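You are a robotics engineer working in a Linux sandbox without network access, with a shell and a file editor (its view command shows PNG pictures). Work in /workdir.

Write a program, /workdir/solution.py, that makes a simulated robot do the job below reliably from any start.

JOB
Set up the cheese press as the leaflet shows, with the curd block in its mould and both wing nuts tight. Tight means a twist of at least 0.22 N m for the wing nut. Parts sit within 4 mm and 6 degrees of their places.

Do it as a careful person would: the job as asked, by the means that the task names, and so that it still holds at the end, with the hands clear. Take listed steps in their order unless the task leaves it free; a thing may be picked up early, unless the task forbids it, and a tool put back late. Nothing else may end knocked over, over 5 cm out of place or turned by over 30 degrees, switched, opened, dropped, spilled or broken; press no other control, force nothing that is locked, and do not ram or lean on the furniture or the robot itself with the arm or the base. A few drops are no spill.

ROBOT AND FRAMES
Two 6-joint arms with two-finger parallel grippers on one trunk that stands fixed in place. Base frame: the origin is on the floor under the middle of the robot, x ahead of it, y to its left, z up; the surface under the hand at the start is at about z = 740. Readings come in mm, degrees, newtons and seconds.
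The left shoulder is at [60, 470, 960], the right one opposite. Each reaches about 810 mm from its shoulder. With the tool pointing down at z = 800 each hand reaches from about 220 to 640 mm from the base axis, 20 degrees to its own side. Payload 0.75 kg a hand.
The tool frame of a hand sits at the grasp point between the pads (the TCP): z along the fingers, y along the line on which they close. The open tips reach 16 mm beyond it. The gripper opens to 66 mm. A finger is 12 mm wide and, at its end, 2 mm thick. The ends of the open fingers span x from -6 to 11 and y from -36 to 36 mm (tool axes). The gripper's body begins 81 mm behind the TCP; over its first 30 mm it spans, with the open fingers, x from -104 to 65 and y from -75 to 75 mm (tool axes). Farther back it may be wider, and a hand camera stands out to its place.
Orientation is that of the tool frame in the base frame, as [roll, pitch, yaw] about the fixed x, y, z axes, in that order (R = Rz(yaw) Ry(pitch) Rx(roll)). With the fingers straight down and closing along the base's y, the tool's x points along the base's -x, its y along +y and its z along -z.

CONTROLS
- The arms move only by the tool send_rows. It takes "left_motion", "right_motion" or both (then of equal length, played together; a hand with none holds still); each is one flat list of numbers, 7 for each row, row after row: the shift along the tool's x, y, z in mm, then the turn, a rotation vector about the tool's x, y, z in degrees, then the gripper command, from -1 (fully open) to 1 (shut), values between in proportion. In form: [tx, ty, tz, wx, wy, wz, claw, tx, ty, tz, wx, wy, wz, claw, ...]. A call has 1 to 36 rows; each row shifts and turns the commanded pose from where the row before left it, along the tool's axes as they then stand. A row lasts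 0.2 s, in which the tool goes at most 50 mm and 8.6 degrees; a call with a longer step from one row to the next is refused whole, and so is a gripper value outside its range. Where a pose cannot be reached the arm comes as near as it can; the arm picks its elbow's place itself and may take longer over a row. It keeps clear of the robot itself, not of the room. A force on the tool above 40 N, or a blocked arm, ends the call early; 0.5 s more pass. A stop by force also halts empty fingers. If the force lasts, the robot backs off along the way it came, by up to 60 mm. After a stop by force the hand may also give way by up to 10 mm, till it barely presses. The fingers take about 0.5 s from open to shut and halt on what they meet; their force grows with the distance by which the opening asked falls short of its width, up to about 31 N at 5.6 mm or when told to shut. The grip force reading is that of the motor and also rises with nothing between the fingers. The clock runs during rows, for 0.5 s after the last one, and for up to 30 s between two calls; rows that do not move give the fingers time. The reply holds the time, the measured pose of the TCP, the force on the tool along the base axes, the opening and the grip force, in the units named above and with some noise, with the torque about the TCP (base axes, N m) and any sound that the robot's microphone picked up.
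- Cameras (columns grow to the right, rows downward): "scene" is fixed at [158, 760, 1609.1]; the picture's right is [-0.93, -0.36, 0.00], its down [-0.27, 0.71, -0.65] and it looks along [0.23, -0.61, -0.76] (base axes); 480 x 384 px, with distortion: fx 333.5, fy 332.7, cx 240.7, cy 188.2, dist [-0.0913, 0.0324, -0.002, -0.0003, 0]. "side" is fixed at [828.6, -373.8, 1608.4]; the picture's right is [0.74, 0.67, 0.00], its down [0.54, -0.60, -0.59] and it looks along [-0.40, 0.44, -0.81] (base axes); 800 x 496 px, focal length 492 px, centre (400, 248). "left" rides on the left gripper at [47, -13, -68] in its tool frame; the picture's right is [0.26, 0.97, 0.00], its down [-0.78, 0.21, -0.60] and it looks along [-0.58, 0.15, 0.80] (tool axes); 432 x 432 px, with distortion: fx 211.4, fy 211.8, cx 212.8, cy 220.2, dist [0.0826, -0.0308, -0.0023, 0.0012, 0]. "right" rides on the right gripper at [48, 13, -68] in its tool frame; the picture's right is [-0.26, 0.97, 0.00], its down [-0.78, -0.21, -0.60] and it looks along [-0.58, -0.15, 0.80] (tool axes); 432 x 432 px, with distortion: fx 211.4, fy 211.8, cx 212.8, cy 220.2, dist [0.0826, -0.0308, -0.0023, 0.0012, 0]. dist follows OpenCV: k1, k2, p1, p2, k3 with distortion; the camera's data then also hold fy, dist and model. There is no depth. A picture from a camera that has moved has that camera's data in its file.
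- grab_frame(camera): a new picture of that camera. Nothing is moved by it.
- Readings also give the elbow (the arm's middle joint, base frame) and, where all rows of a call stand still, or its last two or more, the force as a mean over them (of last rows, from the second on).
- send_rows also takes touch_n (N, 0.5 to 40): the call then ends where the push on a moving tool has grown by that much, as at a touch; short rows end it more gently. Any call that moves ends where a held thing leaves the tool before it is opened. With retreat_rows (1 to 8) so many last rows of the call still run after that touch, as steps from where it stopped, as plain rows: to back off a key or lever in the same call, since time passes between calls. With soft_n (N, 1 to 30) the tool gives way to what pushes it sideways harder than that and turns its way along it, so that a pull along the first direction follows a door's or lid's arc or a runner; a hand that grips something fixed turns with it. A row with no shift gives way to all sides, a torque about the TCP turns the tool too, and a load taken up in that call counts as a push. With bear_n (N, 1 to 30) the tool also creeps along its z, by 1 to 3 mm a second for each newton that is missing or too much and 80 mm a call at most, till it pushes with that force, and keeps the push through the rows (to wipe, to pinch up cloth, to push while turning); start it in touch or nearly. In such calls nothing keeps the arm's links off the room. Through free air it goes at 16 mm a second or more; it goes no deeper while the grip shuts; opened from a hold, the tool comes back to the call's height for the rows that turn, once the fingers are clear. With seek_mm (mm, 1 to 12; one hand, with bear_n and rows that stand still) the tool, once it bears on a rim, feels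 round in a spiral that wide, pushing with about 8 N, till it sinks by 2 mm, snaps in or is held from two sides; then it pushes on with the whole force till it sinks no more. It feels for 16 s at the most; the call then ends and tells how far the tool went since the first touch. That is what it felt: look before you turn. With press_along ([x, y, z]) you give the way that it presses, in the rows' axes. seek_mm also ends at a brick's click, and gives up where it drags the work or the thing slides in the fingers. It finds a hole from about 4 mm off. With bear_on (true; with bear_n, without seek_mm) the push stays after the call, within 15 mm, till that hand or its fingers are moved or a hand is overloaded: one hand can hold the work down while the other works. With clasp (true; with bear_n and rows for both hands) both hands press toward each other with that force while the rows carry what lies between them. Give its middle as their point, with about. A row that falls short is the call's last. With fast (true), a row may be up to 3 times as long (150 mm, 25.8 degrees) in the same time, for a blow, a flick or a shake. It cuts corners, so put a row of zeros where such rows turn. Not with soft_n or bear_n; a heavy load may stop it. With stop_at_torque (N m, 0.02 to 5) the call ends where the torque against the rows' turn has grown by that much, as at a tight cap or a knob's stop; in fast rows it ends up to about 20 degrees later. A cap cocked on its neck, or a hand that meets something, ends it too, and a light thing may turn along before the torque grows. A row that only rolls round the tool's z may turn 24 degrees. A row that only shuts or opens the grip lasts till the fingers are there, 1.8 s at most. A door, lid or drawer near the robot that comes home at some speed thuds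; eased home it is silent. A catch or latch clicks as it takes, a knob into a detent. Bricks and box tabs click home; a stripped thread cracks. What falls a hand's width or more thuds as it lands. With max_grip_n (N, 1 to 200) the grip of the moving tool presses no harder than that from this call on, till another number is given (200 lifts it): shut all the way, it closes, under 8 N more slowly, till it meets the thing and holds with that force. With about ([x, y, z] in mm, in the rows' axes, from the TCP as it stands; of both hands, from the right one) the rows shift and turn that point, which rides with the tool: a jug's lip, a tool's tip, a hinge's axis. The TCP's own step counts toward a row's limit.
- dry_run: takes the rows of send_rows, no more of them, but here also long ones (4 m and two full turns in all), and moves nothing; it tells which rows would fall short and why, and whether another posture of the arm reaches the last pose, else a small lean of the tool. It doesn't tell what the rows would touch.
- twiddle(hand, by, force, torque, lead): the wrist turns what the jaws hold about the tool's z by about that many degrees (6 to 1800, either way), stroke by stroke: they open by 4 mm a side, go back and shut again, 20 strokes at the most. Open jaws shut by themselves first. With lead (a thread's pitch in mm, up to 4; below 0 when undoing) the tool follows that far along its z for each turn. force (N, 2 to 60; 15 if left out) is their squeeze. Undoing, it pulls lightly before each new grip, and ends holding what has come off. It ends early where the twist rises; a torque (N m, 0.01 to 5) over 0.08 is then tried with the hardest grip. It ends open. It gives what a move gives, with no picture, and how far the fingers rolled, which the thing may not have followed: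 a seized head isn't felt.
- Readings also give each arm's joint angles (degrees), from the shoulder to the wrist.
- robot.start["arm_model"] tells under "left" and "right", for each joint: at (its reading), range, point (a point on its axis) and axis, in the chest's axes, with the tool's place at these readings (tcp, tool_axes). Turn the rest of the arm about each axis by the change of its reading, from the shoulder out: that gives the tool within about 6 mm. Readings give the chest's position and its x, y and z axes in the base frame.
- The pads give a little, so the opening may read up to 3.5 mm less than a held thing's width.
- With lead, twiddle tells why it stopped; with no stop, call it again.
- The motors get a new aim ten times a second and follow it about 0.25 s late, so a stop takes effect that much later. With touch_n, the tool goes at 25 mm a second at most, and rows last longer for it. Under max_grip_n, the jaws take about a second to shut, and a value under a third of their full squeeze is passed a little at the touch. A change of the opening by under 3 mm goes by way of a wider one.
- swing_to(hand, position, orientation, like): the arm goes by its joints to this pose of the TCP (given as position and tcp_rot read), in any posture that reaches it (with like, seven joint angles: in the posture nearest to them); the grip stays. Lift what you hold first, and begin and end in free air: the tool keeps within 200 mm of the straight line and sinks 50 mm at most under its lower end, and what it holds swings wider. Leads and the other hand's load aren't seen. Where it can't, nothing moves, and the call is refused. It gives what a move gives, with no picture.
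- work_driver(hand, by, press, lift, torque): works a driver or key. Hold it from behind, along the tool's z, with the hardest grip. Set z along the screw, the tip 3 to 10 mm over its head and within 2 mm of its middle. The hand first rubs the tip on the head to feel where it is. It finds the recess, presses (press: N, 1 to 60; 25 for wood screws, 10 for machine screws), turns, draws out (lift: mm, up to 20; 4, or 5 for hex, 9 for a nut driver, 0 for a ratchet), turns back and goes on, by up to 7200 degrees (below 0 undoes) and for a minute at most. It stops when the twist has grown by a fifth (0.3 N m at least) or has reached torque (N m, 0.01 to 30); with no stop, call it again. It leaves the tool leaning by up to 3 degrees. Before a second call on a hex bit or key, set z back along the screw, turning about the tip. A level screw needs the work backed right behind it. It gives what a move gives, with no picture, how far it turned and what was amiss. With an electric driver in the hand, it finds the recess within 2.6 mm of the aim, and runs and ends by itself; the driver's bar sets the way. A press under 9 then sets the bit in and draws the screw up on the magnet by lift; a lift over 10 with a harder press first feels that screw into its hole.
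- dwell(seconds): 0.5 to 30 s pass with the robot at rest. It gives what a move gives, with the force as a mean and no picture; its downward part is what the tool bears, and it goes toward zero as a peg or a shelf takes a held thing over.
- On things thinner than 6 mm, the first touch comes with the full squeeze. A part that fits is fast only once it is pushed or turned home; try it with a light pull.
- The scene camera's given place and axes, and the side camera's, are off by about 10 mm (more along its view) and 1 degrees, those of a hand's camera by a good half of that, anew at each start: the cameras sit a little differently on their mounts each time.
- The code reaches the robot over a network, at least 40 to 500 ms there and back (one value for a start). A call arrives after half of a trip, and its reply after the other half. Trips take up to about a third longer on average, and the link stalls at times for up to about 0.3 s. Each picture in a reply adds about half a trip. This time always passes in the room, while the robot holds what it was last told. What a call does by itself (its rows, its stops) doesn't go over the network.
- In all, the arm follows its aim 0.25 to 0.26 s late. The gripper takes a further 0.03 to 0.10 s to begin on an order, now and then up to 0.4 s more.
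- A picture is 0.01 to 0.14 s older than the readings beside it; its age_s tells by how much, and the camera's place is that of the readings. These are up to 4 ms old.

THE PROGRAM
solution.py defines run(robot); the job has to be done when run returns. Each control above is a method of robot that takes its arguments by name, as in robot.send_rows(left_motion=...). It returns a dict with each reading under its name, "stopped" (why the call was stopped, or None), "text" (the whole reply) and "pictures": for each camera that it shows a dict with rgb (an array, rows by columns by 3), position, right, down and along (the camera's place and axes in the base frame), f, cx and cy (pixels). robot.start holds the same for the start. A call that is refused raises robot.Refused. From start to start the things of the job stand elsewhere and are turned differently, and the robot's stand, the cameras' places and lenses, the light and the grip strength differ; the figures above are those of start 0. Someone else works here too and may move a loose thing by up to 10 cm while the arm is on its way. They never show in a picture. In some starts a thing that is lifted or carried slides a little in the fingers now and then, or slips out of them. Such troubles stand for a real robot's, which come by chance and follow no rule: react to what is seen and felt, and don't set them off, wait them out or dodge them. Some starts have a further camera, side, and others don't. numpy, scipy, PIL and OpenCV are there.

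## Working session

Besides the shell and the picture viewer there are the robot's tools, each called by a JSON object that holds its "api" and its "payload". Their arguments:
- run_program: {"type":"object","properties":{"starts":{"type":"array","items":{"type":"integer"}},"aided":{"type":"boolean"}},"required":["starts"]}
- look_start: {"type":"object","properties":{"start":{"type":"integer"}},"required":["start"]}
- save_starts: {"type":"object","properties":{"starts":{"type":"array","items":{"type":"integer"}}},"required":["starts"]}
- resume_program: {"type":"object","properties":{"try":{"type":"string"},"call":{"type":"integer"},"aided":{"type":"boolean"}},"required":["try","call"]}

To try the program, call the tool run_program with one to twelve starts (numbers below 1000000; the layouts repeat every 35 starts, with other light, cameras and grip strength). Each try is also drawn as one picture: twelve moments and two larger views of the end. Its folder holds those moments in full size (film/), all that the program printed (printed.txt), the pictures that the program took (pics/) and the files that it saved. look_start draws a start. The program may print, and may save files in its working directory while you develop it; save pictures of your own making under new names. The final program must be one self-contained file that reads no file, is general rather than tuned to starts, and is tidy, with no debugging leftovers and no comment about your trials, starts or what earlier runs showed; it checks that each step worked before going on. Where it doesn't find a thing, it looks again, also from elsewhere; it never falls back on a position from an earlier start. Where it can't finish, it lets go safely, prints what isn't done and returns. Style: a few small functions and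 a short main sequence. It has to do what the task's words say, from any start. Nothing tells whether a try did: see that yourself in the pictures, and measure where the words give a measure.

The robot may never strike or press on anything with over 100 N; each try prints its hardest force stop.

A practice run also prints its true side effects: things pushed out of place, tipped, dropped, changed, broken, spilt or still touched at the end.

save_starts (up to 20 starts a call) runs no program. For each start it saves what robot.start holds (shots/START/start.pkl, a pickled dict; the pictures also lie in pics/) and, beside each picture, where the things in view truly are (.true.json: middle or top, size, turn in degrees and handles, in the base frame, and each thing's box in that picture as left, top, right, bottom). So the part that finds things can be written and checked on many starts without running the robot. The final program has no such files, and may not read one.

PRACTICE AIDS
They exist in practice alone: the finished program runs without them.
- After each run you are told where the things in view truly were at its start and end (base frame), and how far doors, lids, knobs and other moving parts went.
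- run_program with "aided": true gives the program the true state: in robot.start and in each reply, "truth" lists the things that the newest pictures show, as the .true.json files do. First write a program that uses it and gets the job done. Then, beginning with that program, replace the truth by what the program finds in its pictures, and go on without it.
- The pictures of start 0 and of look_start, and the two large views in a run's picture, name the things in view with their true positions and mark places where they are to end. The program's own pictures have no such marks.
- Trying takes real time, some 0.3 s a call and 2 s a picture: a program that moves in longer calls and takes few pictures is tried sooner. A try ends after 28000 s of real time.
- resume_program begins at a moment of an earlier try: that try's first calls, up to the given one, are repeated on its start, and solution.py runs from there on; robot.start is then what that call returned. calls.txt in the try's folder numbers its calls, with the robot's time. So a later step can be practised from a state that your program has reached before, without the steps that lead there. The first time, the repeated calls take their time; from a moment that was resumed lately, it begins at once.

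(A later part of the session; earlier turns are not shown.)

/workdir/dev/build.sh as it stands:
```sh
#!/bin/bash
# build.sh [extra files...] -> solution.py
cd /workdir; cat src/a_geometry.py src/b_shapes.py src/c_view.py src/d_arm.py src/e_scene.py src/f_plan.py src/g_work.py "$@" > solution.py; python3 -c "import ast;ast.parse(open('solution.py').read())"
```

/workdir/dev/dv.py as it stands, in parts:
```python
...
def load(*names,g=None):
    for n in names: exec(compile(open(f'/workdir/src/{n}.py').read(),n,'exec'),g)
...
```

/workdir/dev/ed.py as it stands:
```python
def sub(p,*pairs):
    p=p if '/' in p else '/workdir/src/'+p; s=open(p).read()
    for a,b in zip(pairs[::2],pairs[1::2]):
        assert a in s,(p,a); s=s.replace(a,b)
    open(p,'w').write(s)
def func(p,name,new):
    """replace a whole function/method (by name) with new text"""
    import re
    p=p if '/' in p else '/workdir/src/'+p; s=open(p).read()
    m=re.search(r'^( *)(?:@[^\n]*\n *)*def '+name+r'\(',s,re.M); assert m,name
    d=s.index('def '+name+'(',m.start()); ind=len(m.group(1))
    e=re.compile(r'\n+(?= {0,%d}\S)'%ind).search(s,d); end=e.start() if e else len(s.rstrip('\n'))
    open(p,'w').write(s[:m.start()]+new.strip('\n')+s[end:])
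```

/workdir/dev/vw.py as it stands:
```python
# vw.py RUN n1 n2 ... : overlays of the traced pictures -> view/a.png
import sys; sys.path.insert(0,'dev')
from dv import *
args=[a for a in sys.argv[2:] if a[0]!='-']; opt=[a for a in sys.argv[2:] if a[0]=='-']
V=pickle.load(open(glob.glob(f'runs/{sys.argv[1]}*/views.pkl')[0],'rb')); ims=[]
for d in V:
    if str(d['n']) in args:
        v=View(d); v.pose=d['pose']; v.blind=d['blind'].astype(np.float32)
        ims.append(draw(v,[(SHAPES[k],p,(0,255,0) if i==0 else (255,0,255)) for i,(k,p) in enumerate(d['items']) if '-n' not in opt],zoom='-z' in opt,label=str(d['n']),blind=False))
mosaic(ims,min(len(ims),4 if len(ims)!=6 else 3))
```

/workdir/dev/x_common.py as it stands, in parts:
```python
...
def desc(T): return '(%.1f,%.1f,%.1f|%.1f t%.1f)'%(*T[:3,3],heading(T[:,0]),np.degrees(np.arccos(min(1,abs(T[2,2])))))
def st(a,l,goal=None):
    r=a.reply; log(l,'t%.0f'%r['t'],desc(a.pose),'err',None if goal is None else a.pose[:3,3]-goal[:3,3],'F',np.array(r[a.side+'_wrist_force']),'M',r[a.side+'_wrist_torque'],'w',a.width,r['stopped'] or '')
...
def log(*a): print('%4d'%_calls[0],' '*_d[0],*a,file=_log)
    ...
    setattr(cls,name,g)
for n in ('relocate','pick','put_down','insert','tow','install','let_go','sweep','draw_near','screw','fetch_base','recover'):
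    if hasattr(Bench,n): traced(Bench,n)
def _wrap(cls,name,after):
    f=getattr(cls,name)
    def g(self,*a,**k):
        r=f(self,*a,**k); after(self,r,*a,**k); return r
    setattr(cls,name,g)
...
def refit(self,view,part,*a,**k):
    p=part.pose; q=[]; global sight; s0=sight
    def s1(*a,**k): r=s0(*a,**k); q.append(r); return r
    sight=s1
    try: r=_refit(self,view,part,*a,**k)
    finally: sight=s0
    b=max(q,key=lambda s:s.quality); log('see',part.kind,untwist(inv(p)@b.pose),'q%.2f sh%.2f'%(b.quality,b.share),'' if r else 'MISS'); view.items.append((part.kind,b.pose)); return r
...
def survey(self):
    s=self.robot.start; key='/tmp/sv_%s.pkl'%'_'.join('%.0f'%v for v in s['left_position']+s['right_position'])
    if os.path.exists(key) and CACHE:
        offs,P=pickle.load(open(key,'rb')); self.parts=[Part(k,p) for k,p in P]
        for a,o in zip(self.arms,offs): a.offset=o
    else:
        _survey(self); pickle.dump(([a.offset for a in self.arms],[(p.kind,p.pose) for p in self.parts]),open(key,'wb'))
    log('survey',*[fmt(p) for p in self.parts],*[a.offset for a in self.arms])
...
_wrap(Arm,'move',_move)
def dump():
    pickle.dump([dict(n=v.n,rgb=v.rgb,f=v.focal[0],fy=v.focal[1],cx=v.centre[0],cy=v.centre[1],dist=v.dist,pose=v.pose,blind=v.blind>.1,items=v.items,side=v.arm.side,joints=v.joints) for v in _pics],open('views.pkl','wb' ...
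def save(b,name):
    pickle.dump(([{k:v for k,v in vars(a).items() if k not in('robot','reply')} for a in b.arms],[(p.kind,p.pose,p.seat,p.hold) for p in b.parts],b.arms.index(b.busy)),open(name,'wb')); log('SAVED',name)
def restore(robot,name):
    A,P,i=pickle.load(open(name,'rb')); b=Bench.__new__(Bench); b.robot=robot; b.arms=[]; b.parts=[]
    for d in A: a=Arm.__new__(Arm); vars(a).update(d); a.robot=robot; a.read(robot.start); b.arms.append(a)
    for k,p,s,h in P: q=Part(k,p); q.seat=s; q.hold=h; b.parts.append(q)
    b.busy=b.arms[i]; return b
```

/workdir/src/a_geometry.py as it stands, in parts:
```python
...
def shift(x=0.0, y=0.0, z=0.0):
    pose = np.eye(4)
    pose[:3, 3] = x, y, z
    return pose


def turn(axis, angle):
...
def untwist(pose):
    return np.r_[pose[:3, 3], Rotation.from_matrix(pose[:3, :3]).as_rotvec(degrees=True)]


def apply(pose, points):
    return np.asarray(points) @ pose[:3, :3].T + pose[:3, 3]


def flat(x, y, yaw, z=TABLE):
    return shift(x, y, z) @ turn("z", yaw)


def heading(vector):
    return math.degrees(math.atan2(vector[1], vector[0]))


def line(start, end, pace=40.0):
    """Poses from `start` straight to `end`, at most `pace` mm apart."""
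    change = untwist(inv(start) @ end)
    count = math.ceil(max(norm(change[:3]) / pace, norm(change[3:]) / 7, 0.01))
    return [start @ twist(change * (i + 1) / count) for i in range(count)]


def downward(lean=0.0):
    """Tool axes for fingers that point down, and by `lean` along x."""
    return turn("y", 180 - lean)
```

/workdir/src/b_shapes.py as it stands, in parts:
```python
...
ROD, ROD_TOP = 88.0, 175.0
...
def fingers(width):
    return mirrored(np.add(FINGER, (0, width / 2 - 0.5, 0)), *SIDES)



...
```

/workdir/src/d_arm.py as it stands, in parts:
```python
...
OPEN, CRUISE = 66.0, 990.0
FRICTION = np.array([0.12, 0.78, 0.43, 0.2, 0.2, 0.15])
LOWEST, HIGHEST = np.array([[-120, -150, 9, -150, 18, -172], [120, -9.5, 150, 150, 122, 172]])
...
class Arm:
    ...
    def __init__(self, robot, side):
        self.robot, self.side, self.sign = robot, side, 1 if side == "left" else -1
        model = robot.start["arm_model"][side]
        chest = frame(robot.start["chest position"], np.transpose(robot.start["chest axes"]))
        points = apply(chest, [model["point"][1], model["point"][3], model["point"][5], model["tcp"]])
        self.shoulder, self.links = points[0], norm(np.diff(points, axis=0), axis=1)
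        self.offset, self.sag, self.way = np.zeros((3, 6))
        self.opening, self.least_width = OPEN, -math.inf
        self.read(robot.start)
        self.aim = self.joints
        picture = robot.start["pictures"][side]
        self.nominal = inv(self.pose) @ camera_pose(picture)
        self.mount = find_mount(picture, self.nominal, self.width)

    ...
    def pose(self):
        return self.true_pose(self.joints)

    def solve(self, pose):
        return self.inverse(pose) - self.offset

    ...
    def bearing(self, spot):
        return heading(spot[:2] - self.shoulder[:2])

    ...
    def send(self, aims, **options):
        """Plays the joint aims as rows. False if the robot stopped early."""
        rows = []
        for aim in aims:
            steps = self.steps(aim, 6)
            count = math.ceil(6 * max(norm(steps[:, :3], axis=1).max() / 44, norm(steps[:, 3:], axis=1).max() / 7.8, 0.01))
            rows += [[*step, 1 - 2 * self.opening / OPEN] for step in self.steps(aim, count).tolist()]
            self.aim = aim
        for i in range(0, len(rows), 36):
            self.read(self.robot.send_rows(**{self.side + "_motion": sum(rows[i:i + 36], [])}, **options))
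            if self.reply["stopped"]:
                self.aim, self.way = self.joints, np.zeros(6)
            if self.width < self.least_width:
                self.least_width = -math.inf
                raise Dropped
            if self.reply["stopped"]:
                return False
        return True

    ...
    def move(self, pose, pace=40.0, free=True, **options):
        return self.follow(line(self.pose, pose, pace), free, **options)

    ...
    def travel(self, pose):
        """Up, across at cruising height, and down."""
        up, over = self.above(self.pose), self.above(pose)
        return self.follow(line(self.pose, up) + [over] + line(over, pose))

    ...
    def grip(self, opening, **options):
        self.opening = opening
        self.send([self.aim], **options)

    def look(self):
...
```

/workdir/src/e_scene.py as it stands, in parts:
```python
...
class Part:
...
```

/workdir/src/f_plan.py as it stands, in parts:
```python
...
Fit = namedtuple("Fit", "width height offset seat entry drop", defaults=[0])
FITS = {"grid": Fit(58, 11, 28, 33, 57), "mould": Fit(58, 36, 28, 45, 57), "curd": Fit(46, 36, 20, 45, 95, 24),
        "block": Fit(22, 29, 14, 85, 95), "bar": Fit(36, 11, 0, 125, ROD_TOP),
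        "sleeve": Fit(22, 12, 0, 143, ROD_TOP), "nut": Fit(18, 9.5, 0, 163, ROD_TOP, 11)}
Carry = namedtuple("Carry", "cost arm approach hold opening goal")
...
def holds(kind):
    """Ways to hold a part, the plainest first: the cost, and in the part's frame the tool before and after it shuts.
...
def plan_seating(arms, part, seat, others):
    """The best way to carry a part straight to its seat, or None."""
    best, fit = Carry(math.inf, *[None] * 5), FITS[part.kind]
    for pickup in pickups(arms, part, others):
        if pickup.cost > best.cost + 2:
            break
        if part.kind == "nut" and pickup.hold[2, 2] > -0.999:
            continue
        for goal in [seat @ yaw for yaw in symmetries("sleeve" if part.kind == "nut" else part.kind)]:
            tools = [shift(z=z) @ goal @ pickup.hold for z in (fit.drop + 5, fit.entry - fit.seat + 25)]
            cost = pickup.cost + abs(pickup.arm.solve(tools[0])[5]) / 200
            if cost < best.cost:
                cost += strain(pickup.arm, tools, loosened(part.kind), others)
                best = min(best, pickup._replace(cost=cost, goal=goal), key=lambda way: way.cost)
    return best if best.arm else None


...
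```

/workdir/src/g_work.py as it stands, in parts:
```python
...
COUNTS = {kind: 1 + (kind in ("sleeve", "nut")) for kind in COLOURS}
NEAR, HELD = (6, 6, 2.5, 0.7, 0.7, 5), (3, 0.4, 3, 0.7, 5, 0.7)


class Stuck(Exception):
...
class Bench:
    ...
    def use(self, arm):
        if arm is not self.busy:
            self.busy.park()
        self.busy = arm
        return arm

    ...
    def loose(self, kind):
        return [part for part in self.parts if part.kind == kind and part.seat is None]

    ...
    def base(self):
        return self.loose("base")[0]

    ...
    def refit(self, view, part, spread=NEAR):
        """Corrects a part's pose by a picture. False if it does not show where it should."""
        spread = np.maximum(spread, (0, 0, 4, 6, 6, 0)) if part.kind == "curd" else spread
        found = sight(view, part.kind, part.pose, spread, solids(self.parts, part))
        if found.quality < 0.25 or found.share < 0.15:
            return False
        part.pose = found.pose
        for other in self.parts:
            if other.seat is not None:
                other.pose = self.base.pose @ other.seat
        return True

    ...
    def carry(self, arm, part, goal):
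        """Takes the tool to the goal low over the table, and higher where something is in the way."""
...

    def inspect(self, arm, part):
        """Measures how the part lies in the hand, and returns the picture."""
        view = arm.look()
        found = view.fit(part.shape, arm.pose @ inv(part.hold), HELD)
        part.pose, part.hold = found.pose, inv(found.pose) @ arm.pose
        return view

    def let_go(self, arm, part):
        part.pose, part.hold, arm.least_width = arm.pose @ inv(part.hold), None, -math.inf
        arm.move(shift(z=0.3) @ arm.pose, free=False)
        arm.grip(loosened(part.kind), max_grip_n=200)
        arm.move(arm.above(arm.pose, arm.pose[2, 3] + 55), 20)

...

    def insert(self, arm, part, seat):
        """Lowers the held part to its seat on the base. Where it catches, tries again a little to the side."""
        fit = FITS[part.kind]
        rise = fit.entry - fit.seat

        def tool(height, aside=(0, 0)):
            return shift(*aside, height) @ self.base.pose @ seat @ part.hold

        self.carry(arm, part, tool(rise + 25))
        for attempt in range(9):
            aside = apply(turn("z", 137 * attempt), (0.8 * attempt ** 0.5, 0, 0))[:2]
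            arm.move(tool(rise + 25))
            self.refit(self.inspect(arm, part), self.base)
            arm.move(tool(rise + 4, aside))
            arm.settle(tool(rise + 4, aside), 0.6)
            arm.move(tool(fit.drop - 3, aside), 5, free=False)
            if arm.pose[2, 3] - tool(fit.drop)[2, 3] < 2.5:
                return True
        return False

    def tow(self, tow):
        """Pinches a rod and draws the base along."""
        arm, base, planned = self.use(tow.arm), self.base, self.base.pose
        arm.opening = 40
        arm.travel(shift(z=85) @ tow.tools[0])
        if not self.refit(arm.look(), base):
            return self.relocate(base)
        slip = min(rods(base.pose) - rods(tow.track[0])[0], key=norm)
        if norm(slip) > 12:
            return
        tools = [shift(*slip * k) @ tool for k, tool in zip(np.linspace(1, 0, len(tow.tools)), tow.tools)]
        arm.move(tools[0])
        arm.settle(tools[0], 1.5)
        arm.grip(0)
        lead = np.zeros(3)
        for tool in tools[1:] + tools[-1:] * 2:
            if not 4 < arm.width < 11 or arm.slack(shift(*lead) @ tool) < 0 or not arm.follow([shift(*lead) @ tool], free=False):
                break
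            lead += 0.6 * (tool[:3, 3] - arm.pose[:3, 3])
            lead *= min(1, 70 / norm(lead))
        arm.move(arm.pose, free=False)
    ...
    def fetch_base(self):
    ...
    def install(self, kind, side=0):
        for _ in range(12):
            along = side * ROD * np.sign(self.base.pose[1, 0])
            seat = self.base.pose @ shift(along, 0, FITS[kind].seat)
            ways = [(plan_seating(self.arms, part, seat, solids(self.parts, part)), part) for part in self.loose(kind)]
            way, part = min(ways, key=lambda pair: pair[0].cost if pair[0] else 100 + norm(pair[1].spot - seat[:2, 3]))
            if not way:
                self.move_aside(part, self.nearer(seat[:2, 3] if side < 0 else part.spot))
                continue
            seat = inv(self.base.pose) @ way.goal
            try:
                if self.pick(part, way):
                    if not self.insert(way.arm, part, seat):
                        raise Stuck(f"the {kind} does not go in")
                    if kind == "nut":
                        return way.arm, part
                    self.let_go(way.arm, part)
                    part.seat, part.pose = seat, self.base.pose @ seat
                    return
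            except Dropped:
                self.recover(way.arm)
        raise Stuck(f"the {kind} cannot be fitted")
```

View /workdir/view/a.png

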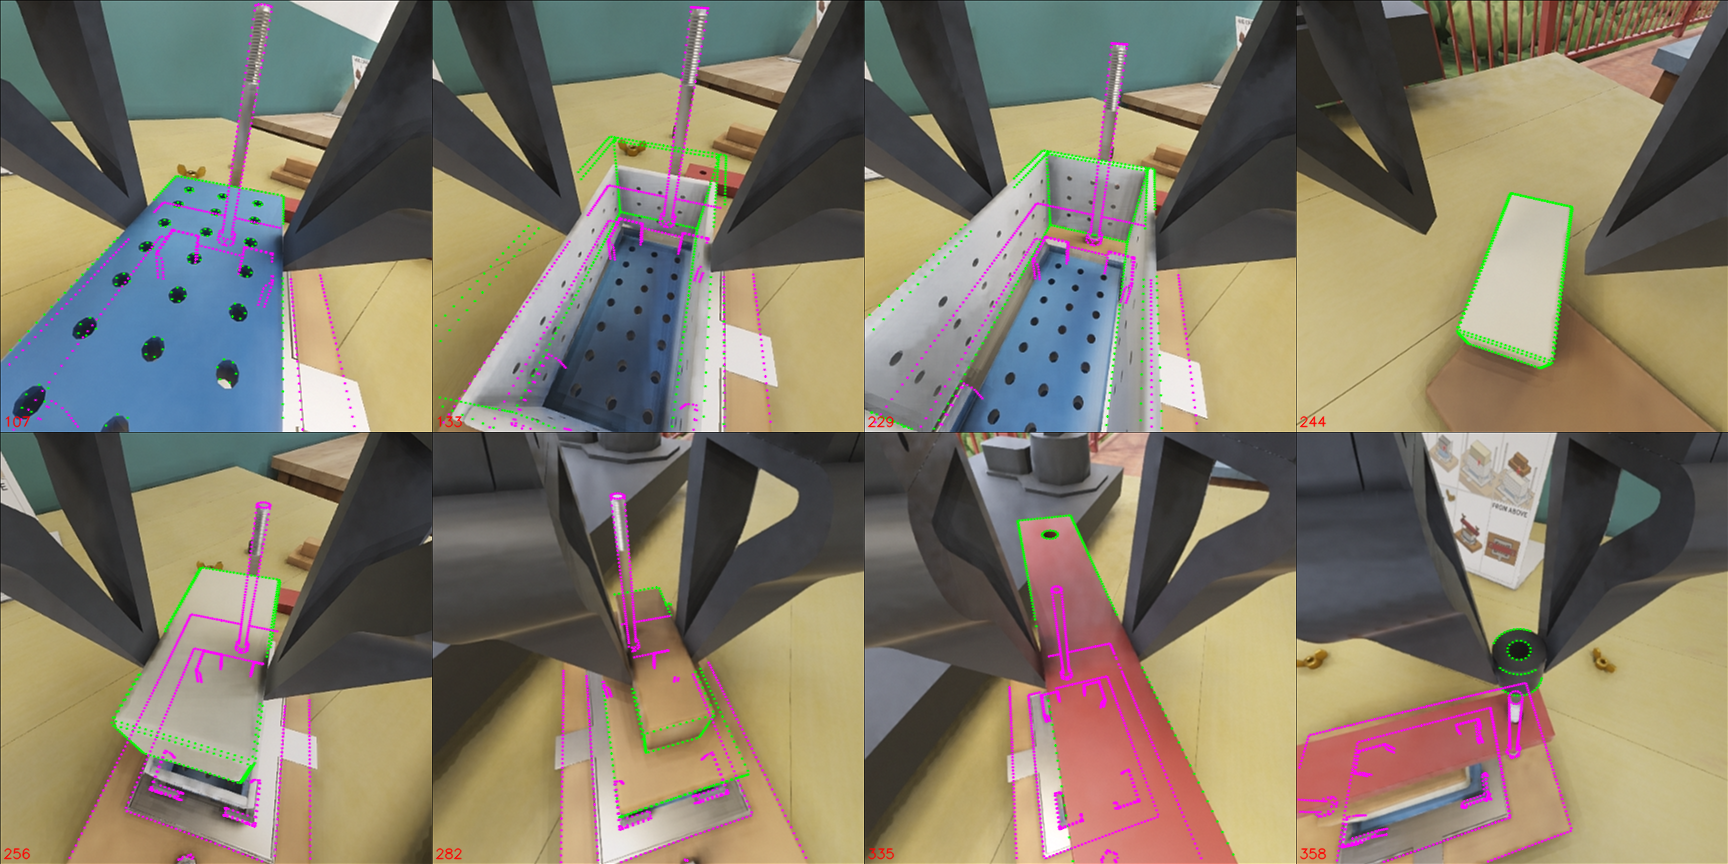

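```bash
cd /workdir
cat > dev/e6.py <<'E'
def run(robot):
    b=Bench(robot); out=[]; rng=np.random.default_rng(1)
    for a,spot in ((b.arms[0],(337,-47)),(b.arms[1],(391,-117))):
        b.use(a); a.travel(flat(*spot,a.bearing(np.array(spot)),960)@downward(10*(a.sign>0))); q0=a.aim.copy(); D=[]
        k=np.zeros(6); d=np.ones(6)
        for i in range(70):
            d=np.where((rng.random(6)<.12)|(k*d>2),-d,d); k=k+d*rng.uniform(.1,.5,6)*(.4,1,.8,.6,.6,.6)*(rng.random(6)<.85)
            a.send([q0+k]*(1 if i<45 else 3)); D.append(np.r_[a.aim-q0,a.joints-q0])
        out.append(np.array(D))
    pickle.dump(out,open('fr.pkl','wb'))
E
dev/build.sh dev/x_common.py dev/e6.py
```

```text
(no output)
```

{"api": "run_program", "payload": {"starts": [0,4], "aided": true}}

```text
start 0: the program ran to its end; ended at 185 s after 146 calls; force stops 0; side effects: none; picture: runs/015_start0/film.png
truly, at the start (base frame, mm): press base middle [501.0, 44.0, 827.0], turned 8.0 degrees; drain grid middle [525.0, 228.0, 746.0], turned -131.0 degrees; cheese mould middle [450.0, 363.0, 765.0], turned 28.0 degrees; curd block middle [459.0, 534.0, 772.0], turned 130.0 degrees; press block middle [301.0, -108.0, 760.0], turned -159.0 degrees; cross bar middle [376.0, -235.0, 749.0], turned -2.0 degrees; spacer sleeve middle [551.0, -316.0, 750.0], turned 72.0 degrees; spacer sleeve middle [250.0, 99.0, 750.0], turned -51.0 degrees; wing nut middle [332.0, 134.0, 752.0], turned -102.0 degrees; wing nut middle [548.0, -208.0, 752.0], turned 49.0 degrees
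truly, at the end (base frame, mm): press base middle [501.0, 44.0, 827.0], turned 8.0 degrees; drain grid middle [525.0, 228.0, 746.0], turned -131.0 degrees; cheese mould middle [450.0, 363.0, 765.0], turned 28.0 degrees; curd block middle [459.0, 534.0, 772.0], turned 130.0 degrees; press block middle [301.0, -108.0, 760.0], turned -159.0 degrees; cross bar middle [376.0, -235.0, 749.0], turned -2.0 degrees; spacer sleeve middle [551.0, -316.0, 750.0], turned 72.0 degrees; spacer sleeve middle [250.0, 99.0, 750.0], turned -51.0 degrees; wing nut middle [332.0, 134.0, 752.0], turned -102.0 degrees; wing nut middle [548.0, -208.0, 752.0], turned 49.0 degrees; curd board middle [533.0, 516.0, 746.0], turned -76.0 degrees

start 4: the program ran to its end; ended at 187 s after 146 calls; force stops 0; side effects: none; picture: runs/015_start4/film.png
truly, at the start (base frame, mm): press base middle [480.0, -18.0, 827.0], turned -90.0 degrees; drain grid middle [305.0, 23.0, 746.0], turned -117.0 degrees; cheese mould middle [423.0, 225.0, 765.0], turned 166.0 degrees; curd block middle [494.0, 482.0, 767.0], turned 1.0 degrees; press block middle [476.0, -233.0, 760.0], turned 49.0 degrees; cross bar middle [602.0, -1.0, 749.0], turned -86.0 degrees; spacer sleeve middle [284.0, -150.0, 750.0], turned -58.0 degrees; spacer sleeve middle [606.0, -325.0, 750.0], turned -2.0 degrees; wing nut middle [489.0, -363.0, 752.0], turned 24.0 degrees; wing nut middle [328.0, -307.0, 752.0], turned 166.0 degrees
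truly, at the end (base frame, mm): press base middle [480.0, -18.0, 827.0], turned -90.0 degrees; drain grid middle [305.0, 23.0, 746.0], turned -117.0 degrees; cheese mould middle [423.0, 225.0, 765.0], turned 166.0 degrees; curd block middle [494.0, 482.0, 767.0], turned 1.0 degrees; press block middle [476.0, -233.0, 760.0], turned 49.0 degrees; cross bar middle [602.0, -1.0, 749.0], turned -86.0 degrees; spacer sleeve middle [284.0, -150.0, 750.0], turned -58.0 degrees; spacer sleeve middle [606.0, -325.0, 750.0], turned -2.0 degrees; wing nut middle [489.0, -363.0, 752.0], turned 24.0 degrees; wing nut middle [328.0, -307.0, 752.0], turned 166.0 degrees; leaflet middle [773.0, -25.0, 873.0], turned -83.0 degrees; curd board middle [550.0, 407.0, 746.0], turned -102.0 degrees
```

```bash
cd /workdir; cat > dev/g3.py <<'E'
import pickle,glob,numpy as np,cv2
rows=[]
for f in sorted(glob.glob('runs/015*/fr.pkl')):
  for D in pickle.load(open(f,'rb')):
    row=[]
    for j in range(6):
        im=np.full((230,260,3),255,np.uint8); a,q=D[:,j],D[:,6+j]; c=np.array([a.mean(),q.mean()]); s=105/(np.ptp(a)/2+.1)
        P=((np.c_[a,q]-c)*(s,-s)+(130,115)).astype(int)
        for i in range(1,len(P)): cv2.line(im,tuple(P[i-1].tolist()),tuple(P[i].tolist()),(200,0,0) if i<45 else (0,0,220),1,cv2.LINE_AA)
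        e=a-q; cv2.putText(im,'j%d %.2f..%.2f'%(j+1,*np.percentile(e,(5,95))),(2,14),0,.45,(0,0,0)); row.append(im)
    rows.append(np.hstack(row))
cv2.imwrite('view/a.png',np.vstack(rows))
E
python3 dev/g3.py
```

```text
(no output)
```

View /workdir/view/a.png

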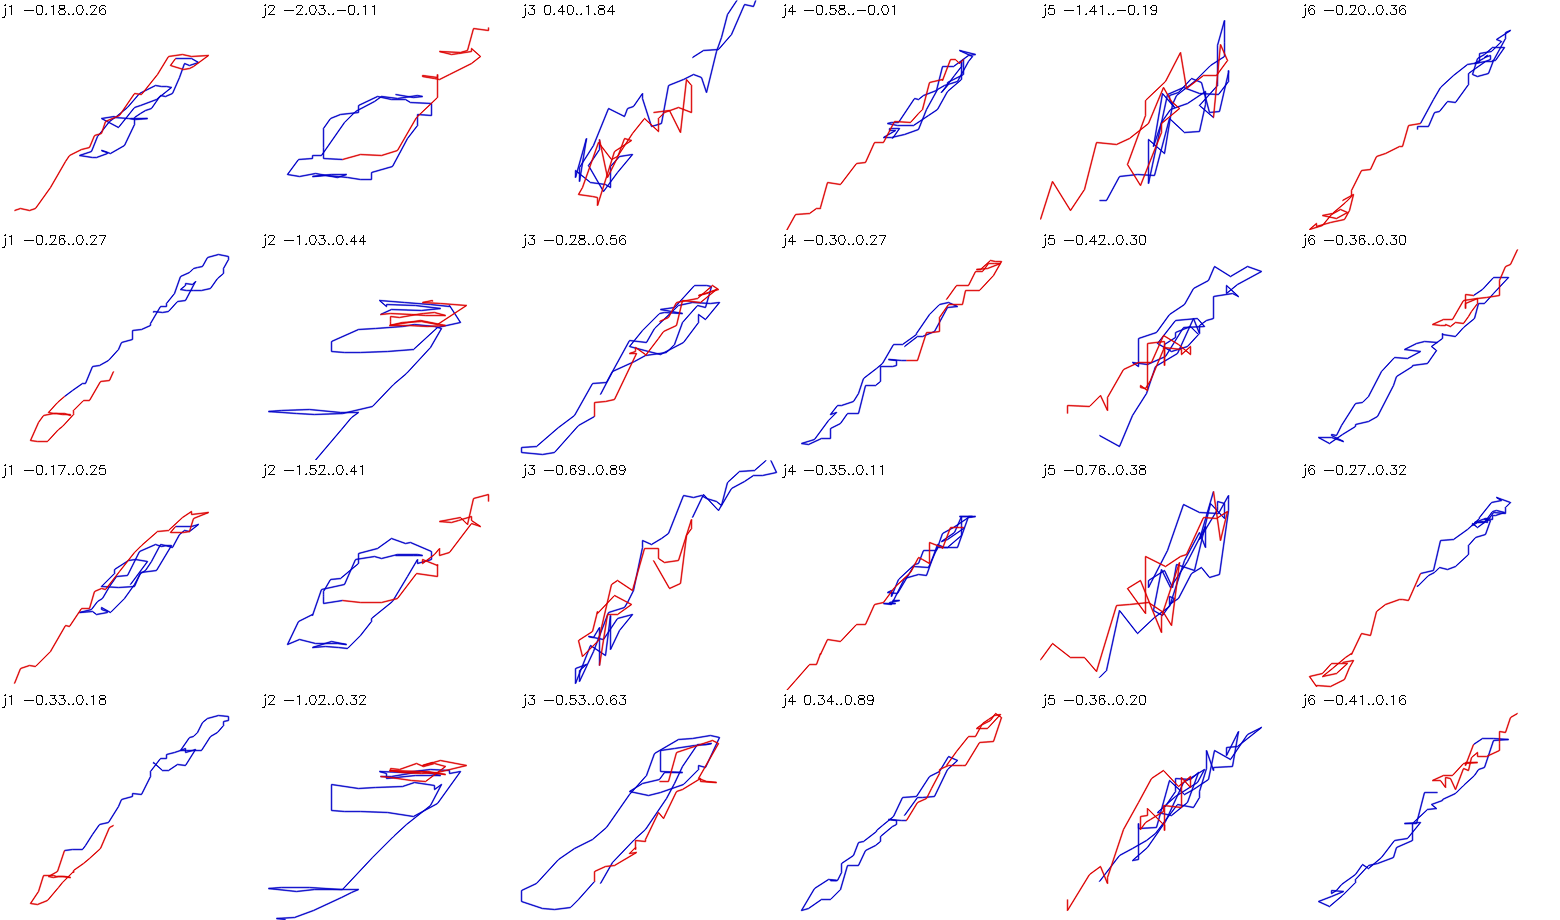

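```bash
cd /workdir; python3 - <<'E'
import sys; sys.path.insert(0,'dev'); from ed import *
sub('d_arm.py','[0.12, 0.78, 0.43, 0.2, 0.2, 0.15]','[0.15, 0.68, 0.4, 0.12, 0.15, 0.16]','self.aim = self.joints\n','self.aim = self.goal = self.joints\n','self.aim, self.way = self.joints, np.zeros(6)','self.aim, self.goal, self.way = self.joints, self.joints, np.zeros(6)')
func('d_arm.py','follow','''
    def steer(self, goals, free=True, **options):
        """Goes through joint goals, leading each joint against its friction. In free air it learns the sag."""
        aims = []
        for goal in goals:
            self.way = np.where(abs(goal - self.goal) > 0.02, np.sign(goal - self.goal), self.way)
            self.goal = goal
            aims.append(goal + self.sag + FRICTION * self.way)
        arrived = self.send(aims, **options)
        if arrived and free:
            self.sag = np.clip(self.sag + 0.8 * (self.goal - self.joints), -2.5, 2.5)
        return arrived

    def follow(self, poses, free=True, **options):
        return self.steer(map(self.solve, poses), free, **options)
''')
func('d_arm.py','settle','''
    def settle(self, pose, tolerance):
        """Comes down to the pose from the same side each time, so that friction acts alike, until it is met."""
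        goal, back = self.solve(pose), self.solve(shift(z=5) @ pose)
        for _ in range(6):
            self.steer([back + 0.3 * np.where(back > goal, 1, -1), goal, goal])
            if norm((self.pose[:3, 3] - pose[:3, 3]) * (1, 1, 0.4)) < tolerance:
                break
''')
sub('f_plan.py','Fit(58, 11, 28, 33, 57)','Fit(58, 11, 28, 35, 57)','Fit(58, 36, 28, 45, 57)','Fit(58, 36, 28, 47, 57)','Fit(46, 36, 20, 45, 95, 24)','Fit(46, 36, 20, 47, 97, 26)','Fit(22, 29, 14, 85, 95)','Fit(22, 29, 14, 87, 97)','0, 125, ROD','0, 127, ROD','0, 143, ROD','0, 145, ROD','0, 163, ROD_TOP, 11','0, 165, ROD_TOP, 9')
E
cat > dev/e7.py <<'E'
def run(robot):
    b=restore(robot,'/tmp/s0b.pkl'); a=b.busy; a.goal=a.joints; nut=[p for p in b.parts if p.hold is not None][0]; a.least_width=-99
    try:
        axis=(a.pose@inv(nut.hold))[:3,3]*(1,1,0); log('a6',a.joints,'hold',desc(nut.hold)); a.look()
        def spun(P,ang,dz): return shift(*axis)@shift(z=dz)@turn('z',-ang)@shift(*-axis)@P
        def wind(P,ang,dz=0,**k): 
            n=int(abs(ang)/7)+1; return a.follow([spun(P,ang*(i+1)/n,dz) for i in range(n)],free=False,**k)
        P=a.pose
        for k in range(int((160-a.joints[5])/60)):
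            wind(a.pose if 0 else P,60,-3); P=spun(P,60,0); st(a,'turn')
        a.move(shift(z=6)@a.pose,free=False); st(a,'pull'); a.look()
        a.move(shift(z=-6)@a.pose,free=False); st(a,'back')
        for n in range(6):
            P=a.pose; a.move(P,free=False); a.grip(58); wind(P,-180); P=spun(P,-180,0); st(a,'back',P); 
            if n<2: a.look()
            a.grip(0); wind(P,180,-1.5); st(a,'stroke')
        save(b,'/tmp/s0c.pkl')
    finally: dump()
E
dev/build.sh dev/x_common.py dev/e7.py
```

```text
(no output)
```

{"api": "resume_program", "payload": {"try": "014_start0", "call": 440, "aided": true}}

```text
start 0: the program ran to its end; ended at 732 s after 38 calls; force stops 0; side effects: cp nut2 is still touched; picture: runs/016_start0/film.png
truly, at the start (base frame, mm): press base middle [501.0, 44.0, 827.0], turned 8.0 degrees; drain grid middle [525.0, 228.0, 746.0], turned -131.0 degrees; cheese mould middle [450.0, 363.0, 765.0], turned 28.0 degrees; curd block middle [459.0, 534.0, 772.0], turned 130.0 degrees; press block middle [301.0, -108.0, 760.0], turned -159.0 degrees; cross bar middle [376.0, -235.0, 749.0], turned -2.0 degrees; spacer sleeve middle [551.0, -316.0, 750.0], turned 72.0 degrees; spacer sleeve middle [250.0, 99.0, 750.0], turned -51.0 degrees; wing nut middle [332.0, 134.0, 752.0], turned -102.0 degrees; wing nut middle [548.0, -208.0, 752.0], turned 49.0 degrees
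truly, at the end (base frame, mm): press base middle [328.0, -57.0, 827.0], turned -53.0 degrees; drain grid middle [329.0, -57.0, 781.0], turned 127.0 degrees; cheese mould middle [316.0, 408.0, 765.0], turned 145.0 degrees; curd block middle [327.0, -53.0, 807.0], turned -54.0 degrees; press block middle [329.0, -53.0, 847.0], turned 127.0 degrees; cross bar middle [328.0, -57.0, 876.0], turned -53.0 degrees; spacer sleeve middle [381.0, -127.0, 895.0], turned 58.0 degrees; spacer sleeve middle [275.0, 13.0, 895.0], turned 138.0 degrees; wing nut middle [387.0, 194.0, 752.0], turned 141.0 degrees; wing nut middle [380.0, -128.0, 920.0], turned -56.0 degrees; curd board middle [533.0, 516.0, 746.0], turned -76.0 degrees
```

```bash
cd /workdir; cut -c1-150 runs/016*/trace.txt; python3 dev/vw.py 016 $(seq 1 40)
```

```text
   0  a6 [ 48.8 -55.5  70.9  -6.1  71.8  11.3] hold (2.4,0.5,22.8|179.4 t4.4)
   2  turn t631 (384.5,-122.4,934.9|156.9 t4.5) err None F [-3.  -3.8  0.5] M [0.03, 0.02, 0.05] w 17.0 
   3  turn t633 (381.5,-124.7,934.6|97.1 t4.4) err None F [-5.9 -5.3  1.1] M [-0.1, 0.03, 0.08] w 17.0 
   4  pull t634 (379.3,-125.2,936.1|97.1 t4.9) err None F [ -2.8  -2.7 -13.7] M [0.01, -0.19, -0.02] w 17.0 
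   6  back t636 (380.5,-126.7,934.8|96.9 t4.8) err None F [ 1.7 -0.2 11. ] M [-0.04, 0.12, -0.02] w 17.0 
   9  back t644 (386.3,-118.8,935.6|-83.4 t4.9) err [0.1 0.3 0.8] F [-3.3 -4.3 -1. ] M [0.05, -0.1, -0.01] w 58.4 
  12  stroke t652 (384.0,-125.3,933.7|96.9 t4.3) err None F [-0.7 -1.2 -1.1] M [0.14, -0.24, 0.07] w 16.7 
  15  back t660 (382.7,-119.8,934.6|-83.4 t4.6) err [-0.1  0.7  0.9] F [-3.6 -3.2 -0.9] M [0.06, -0.11, 0.02] w 58.3 
  18  stroke t668 (383.7,-123.7,934.2|97.6 t4.1) err None F [-2.7 -3.9  0. ] M [0.1, -0.21, 0.07] w 17.1 
  21  back t677 (384.8,-120.7,934.7|-82.9 t4.1) err [1.8 1.4 0.5] F [-4.3 -3.6 -0.5] M [0.16, -0.05, 0.02] w 57.5 
  23  stroke t684 (383.9,-122.7,934.3|98.0 t3.9) err None F [-4.1 -3.6 -0.7] M [0.09, -0.19, 0.08] w 17.0 
  26  back t693 (384.5,-123.0,935.6|-82.3 t4.0) err [1.7 0.1 1.3] F [-3.5 -3.4 -1.2] M [0.07, -0.14, -0.02] w 57.5 
  28  stroke t700 (383.9,-121.9,935.2|98.4 t3.8) err None F [-3.3 -4.6  0.6] M [0.08, -0.1, 0.07] w 15.7 
  31  back t709 (383.9,-123.2,935.6|-81.6 t3.9) err [1.2 0.7 0.5] F [-3.2 -3.5 -0.8] M [0.12, -0.12, -0.01] w 57.6 
  33  stroke t716 (383.4,-120.1,935.2|98.9 t3.7) err None F [-5.1 -4.2  2.2] M [0.09, -0.15, 0.03] w 15.5 
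  36  back t724 (382.9,-124.7,935.4|-81.2 t3.7) err [-0.4  1.   0.3] F [-3.5 -2.7 -0.7] M [0.06, -0.11, -0.01] w 57.4 
  38  stroke t732 (383.0,-118.9,935.0|99.2 t3.6) err None F [-4.5 -3.   1.8] M [0.08, -0.02, 0.05] w 15.6 
  38  SAVED /tmp/s0c.pkl
```

View /workdir/view/a.png

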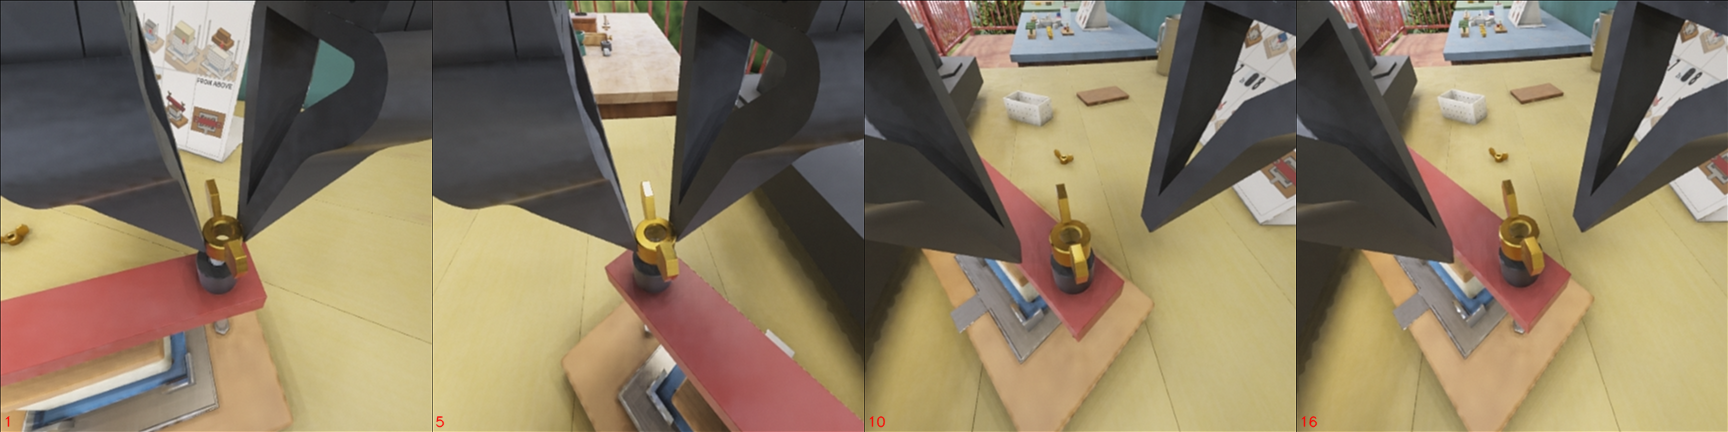

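```bash
cd /workdir
python3 - <<'E'
import sys; sys.path.insert(0,'dev'); from ed import *
sub('f_plan.py','abs(pickup.arm.solve(tools[0])[5]) / 200','abs(pickup.arm.solve(tools[0])[5] + 130 * (part.kind == "nut")) / 150')
func('g_work.py','inspect','''
    def inspect(self, arm, part):
        """Measures how the part lies in the hand, where it may have slid or swung, and returns the picture."""
        view, believed = arm.look(), arm.pose @ inv(part.hold)
        pads = arm.pose @ shift(3, 0, 8)
        starts = [shift(z=-slide) @ pads @ turn("y", swing) @ inv(pads) @ believed
                  for slide in np.arange(-3, FITS[part.kind].slide, 3) for swing in (0, 6, -6)]
        found = max((view.fit(part.shape, start, HELD) for start in starts),
                    key=lambda found: found.quality - norm(untwist(inv(believed) @ found.pose)) / 200)
        part.pose, part.hold = found.pose, inv(found.pose) @ arm.pose
        return view
''')
sub('g_work.py','np.arange(-3, FITS[part.kind].slide, 3)','np.arange(-3, part.shape.corners[:, 2].max() / 2.5 + 3, 3)','found.share < 0.15','found.share < 0.08')
func('g_work.py','insert','''
    def insert(self, arm, part, seat):
        """Lowers the held part to its seat on the base. Where it catches, tries again a little to the side."""
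        fit = FITS[part.kind]
        rise = fit.entry - fit.seat

        def tool(height, aside=(0, 0)):
            return shift(*aside, height) @ self.base.pose @ seat @ part.hold

        self.carry(arm, part, tool(rise + 25))
        for attempt in range(9):
            aside = apply(turn("z", 137 * attempt), (0.7 * attempt ** 0.5, 0, 0))[:2]
            self.refit(self.inspect(arm, part), self.base, STANDING)
            depth = rise + 6 - apply(part.hold, fingers(0)[0])[:, 2].min() if part.kind == "curd" else fit.drop
            arm.settle(tool(rise + 5, aside), 0.6)
            for height in [*np.arange(rise - 8, depth, -10), depth]:
                arm.move(tool(height - 2 * (height == depth), aside), 5, free=False)
                if arm.pose[2, 3] > tool(height)[2, 3] + 4.5:
                    break
            else:
                if part.kind != "nut" or self.start_thread(arm, part):
                    return True
            arm.move(tool(rise + 25), 15)
        return False

    def wind(self, arm, nut, angle, press=0.0, pace=7.0, **options):
        """Turns the hand clockwise about the nut's axis, and returns the angle that it made."""
        before, steps = arm.pose, np.linspace(0, angle, 1 + math.ceil(abs(angle) / pace))[1:]
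        arm.follow([nut.pose @ shift(z=-press - PITCH * max(step, 0) / 360) @ turn("z", -step) @ nut.hold for step in steps],
                   free=False, **options)
        return (heading(before[:, 1]) - heading(arm.pose[:, 1]) + 30) % 360 - 30

    def start_thread(self, arm, nut):
        """Turns the nut on the rod's end under light pressure. True if it then holds against a pull."""
        nut.pose = flat(*(arm.pose @ inv(nut.hold))[:2, 3], heading((arm.pose @ inv(nut.hold))[:, 0]), (arm.pose @ inv(nut.hold))[2, 3])
        nut.turned = self.wind(arm, nut, 165 - arm.joints[5], press=4)
        level = arm.pose
        nut.pose = level @ inv(nut.hold)
        arm.move(shift(z=5) @ level, free=False)
        held = arm.pose[2, 3] - level[2, 3] < 3
        arm.move(level, free=False)
        return held

    def regrip(self, arm, nut):
        """Takes a fresh grip on a threaded nut, with half a turn of the wrist ahead."""
        arm.least_width = -math.inf
        arm.move(arm.pose, free=False)
        arm.grip(OPEN)
        nut.hold = holds("nut")[0][2]
        nut.pose = min((flat(*nut.spot, heading(nut.pose[:, 0]) + yaw, nut.pose[2, 3]) for yaw in (0, 180)),
                       key=lambda pose: abs(arm.solve(pose @ nut.hold)[5] + 82))
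        arm.steer([arm.solve(nut.pose @ nut.hold)])
        self.refit(arm.look(), nut, THREADED)
        arm.settle(nut.pose @ nut.hold, 1.5)
        arm.grip(0)

    def screw(self, arm, nut, angle):
        while nut.turned < angle:
            self.regrip(arm, nut)
            made = self.wind(arm, nut, min(180, 168 - arm.joints[5]), stop_at_torque=0.15)
            nut.turned += made
            nut.pose = nut.pose @ shift(z=-PITCH * made / 360) @ turn("z", -made)
            if arm.reply["stopped"]:
                return
''')
sub('g_work.py','NEAR, HELD = (6, 6, 2.5, 0.7, 0.7, 5), (3, 0.4, 3, 0.7, 5, 0.7)','NEAR, HELD = (6, 6, 2.5, 0.7, 0.7, 5), (3, 0.4, 3, 0.7, 5, 0.7)\nSTANDING, THREADED = (3, 3, 2, 0.5, 0.5, 1.5), (2, 2, 1, 0.2, 0.2, 8)\nPITCH = 1.25',
'''                    if kind == "nut":
                        return way.arm, part
''','''                    if kind == "nut":
                        return way.arm, part
''')
sub('/workdir/dev/x_common.py',"'fetch_base',","'fetch_base','start_thread',","def dump():","""def _wind(self,r,arm,nut,*a,**k): log('wind %.0f'%r,'z%.1f'%arm.pose[2,3],'F',np.array(arm.reply[arm.side+'_wrist_force']),'M',arm.reply[arm.side+'_wrist_torque'][2],'lag %.2f'%(arm.aim-arm.joints)[5],'w',arm.width)
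_wrap(Bench,'wind',_wind)
def dump():""")
E
cat > dev/e5.py <<'E'
def leave(b,a,p):
    b.let_go(a,p); a.grip(OPEN); p.seat=inv(b.base.pose)@p.pose
def run(robot):
    b=Bench(robot)
    try:
        b.survey()
        if len(b.loose('sleeve'))<2: b.parts.append(Part('sleeve',flat(553,-312,0)))
        b.fetch_base()
        for k,s in (('grid',0),('mould',0),('curd',0),('block',0),('bar',0),('sleeve',-1),('sleeve',1)): b.install(k,s)
        save(b,'/tmp/s0a.pkl')
        a,p=b.install('nut',1); b.screw(a,p,1700); leave(b,a,p)
        a,p=b.install('nut',-1); b.screw(a,p,1700); b.regrip(a,p); save(b,'/tmp/s0b.pkl')
    finally: dump()
E
dev/build.sh dev/x_common.py dev/e5.py
```

```text
(no output)
```

{"api": "run_program", "payload": {"starts": [0], "aided": true}}

```text
start 0: the program crashed; ended at 527 s after 321 calls; force stops 0; side effects: cp bar is still touched; picture: runs/017_start0/film.png
truly, at the start (base frame, mm): press base middle [501.0, 44.0, 827.0], turned 8.0 degrees; drain grid middle [525.0, 228.0, 746.0], turned -131.0 degrees; cheese mould middle [450.0, 363.0, 765.0], turned 28.0 degrees; curd block middle [459.0, 534.0, 772.0], turned 130.0 degrees; press block middle [301.0, -108.0, 760.0], turned -159.0 degrees; cross bar middle [376.0, -235.0, 749.0], turned -2.0 degrees; spacer sleeve middle [551.0, -316.0, 750.0], turned 72.0 degrees; spacer sleeve middle [250.0, 99.0, 750.0], turned -51.0 degrees; wing nut middle [332.0, 134.0, 752.0], turned -102.0 degrees; wing nut middle [548.0, -208.0, 752.0], turned 49.0 degrees
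truly, at the end (base frame, mm): press base middle [330.0, -53.0, 827.0], turned -50.0 degrees; drain grid middle [331.0, -54.0, 781.0], turned 130.0 degrees; cheese mould middle [329.0, -53.0, 812.0], turned -50.0 degrees; curd block middle [328.0, -51.0, 807.0], turned -50.0 degrees; press block middle [327.0, -53.0, 847.0], turned 130.0 degrees; cross bar middle [332.0, -50.0, 951.0], turned 130.0 degrees; spacer sleeve middle [551.0, -316.0, 750.0], turned 72.0 degrees; spacer sleeve middle [250.0, 99.0, 750.0], turned -51.0 degrees; wing nut middle [387.0, 194.0, 752.0], turned 140.0 degrees; wing nut middle [548.0, -208.0, 752.0], turned 49.0 degrees; curd board middle [533.0, 516.0, 746.0], turned -76.0 degrees
Traceback (most recent call last):
  File "solution.py", line 1172, in run
    for k,s in (('grid',0),('mould',0),('curd',0),('block',0),('bar',0),('sleeve',-1),('sleeve',1)): b.install(k,s)
                                                                                                     ~~~~~~~~~^^^^^
  File "solution.py", line 1104, in g
    try: r=f(self,*a,**k)
           ~^^^^^^^^^^^^^
  File "solution.py", line 1073, in install
    raise Stuck(f"the {kind} does not go in")
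<run_path>.Stuck: the bar does not go in
```

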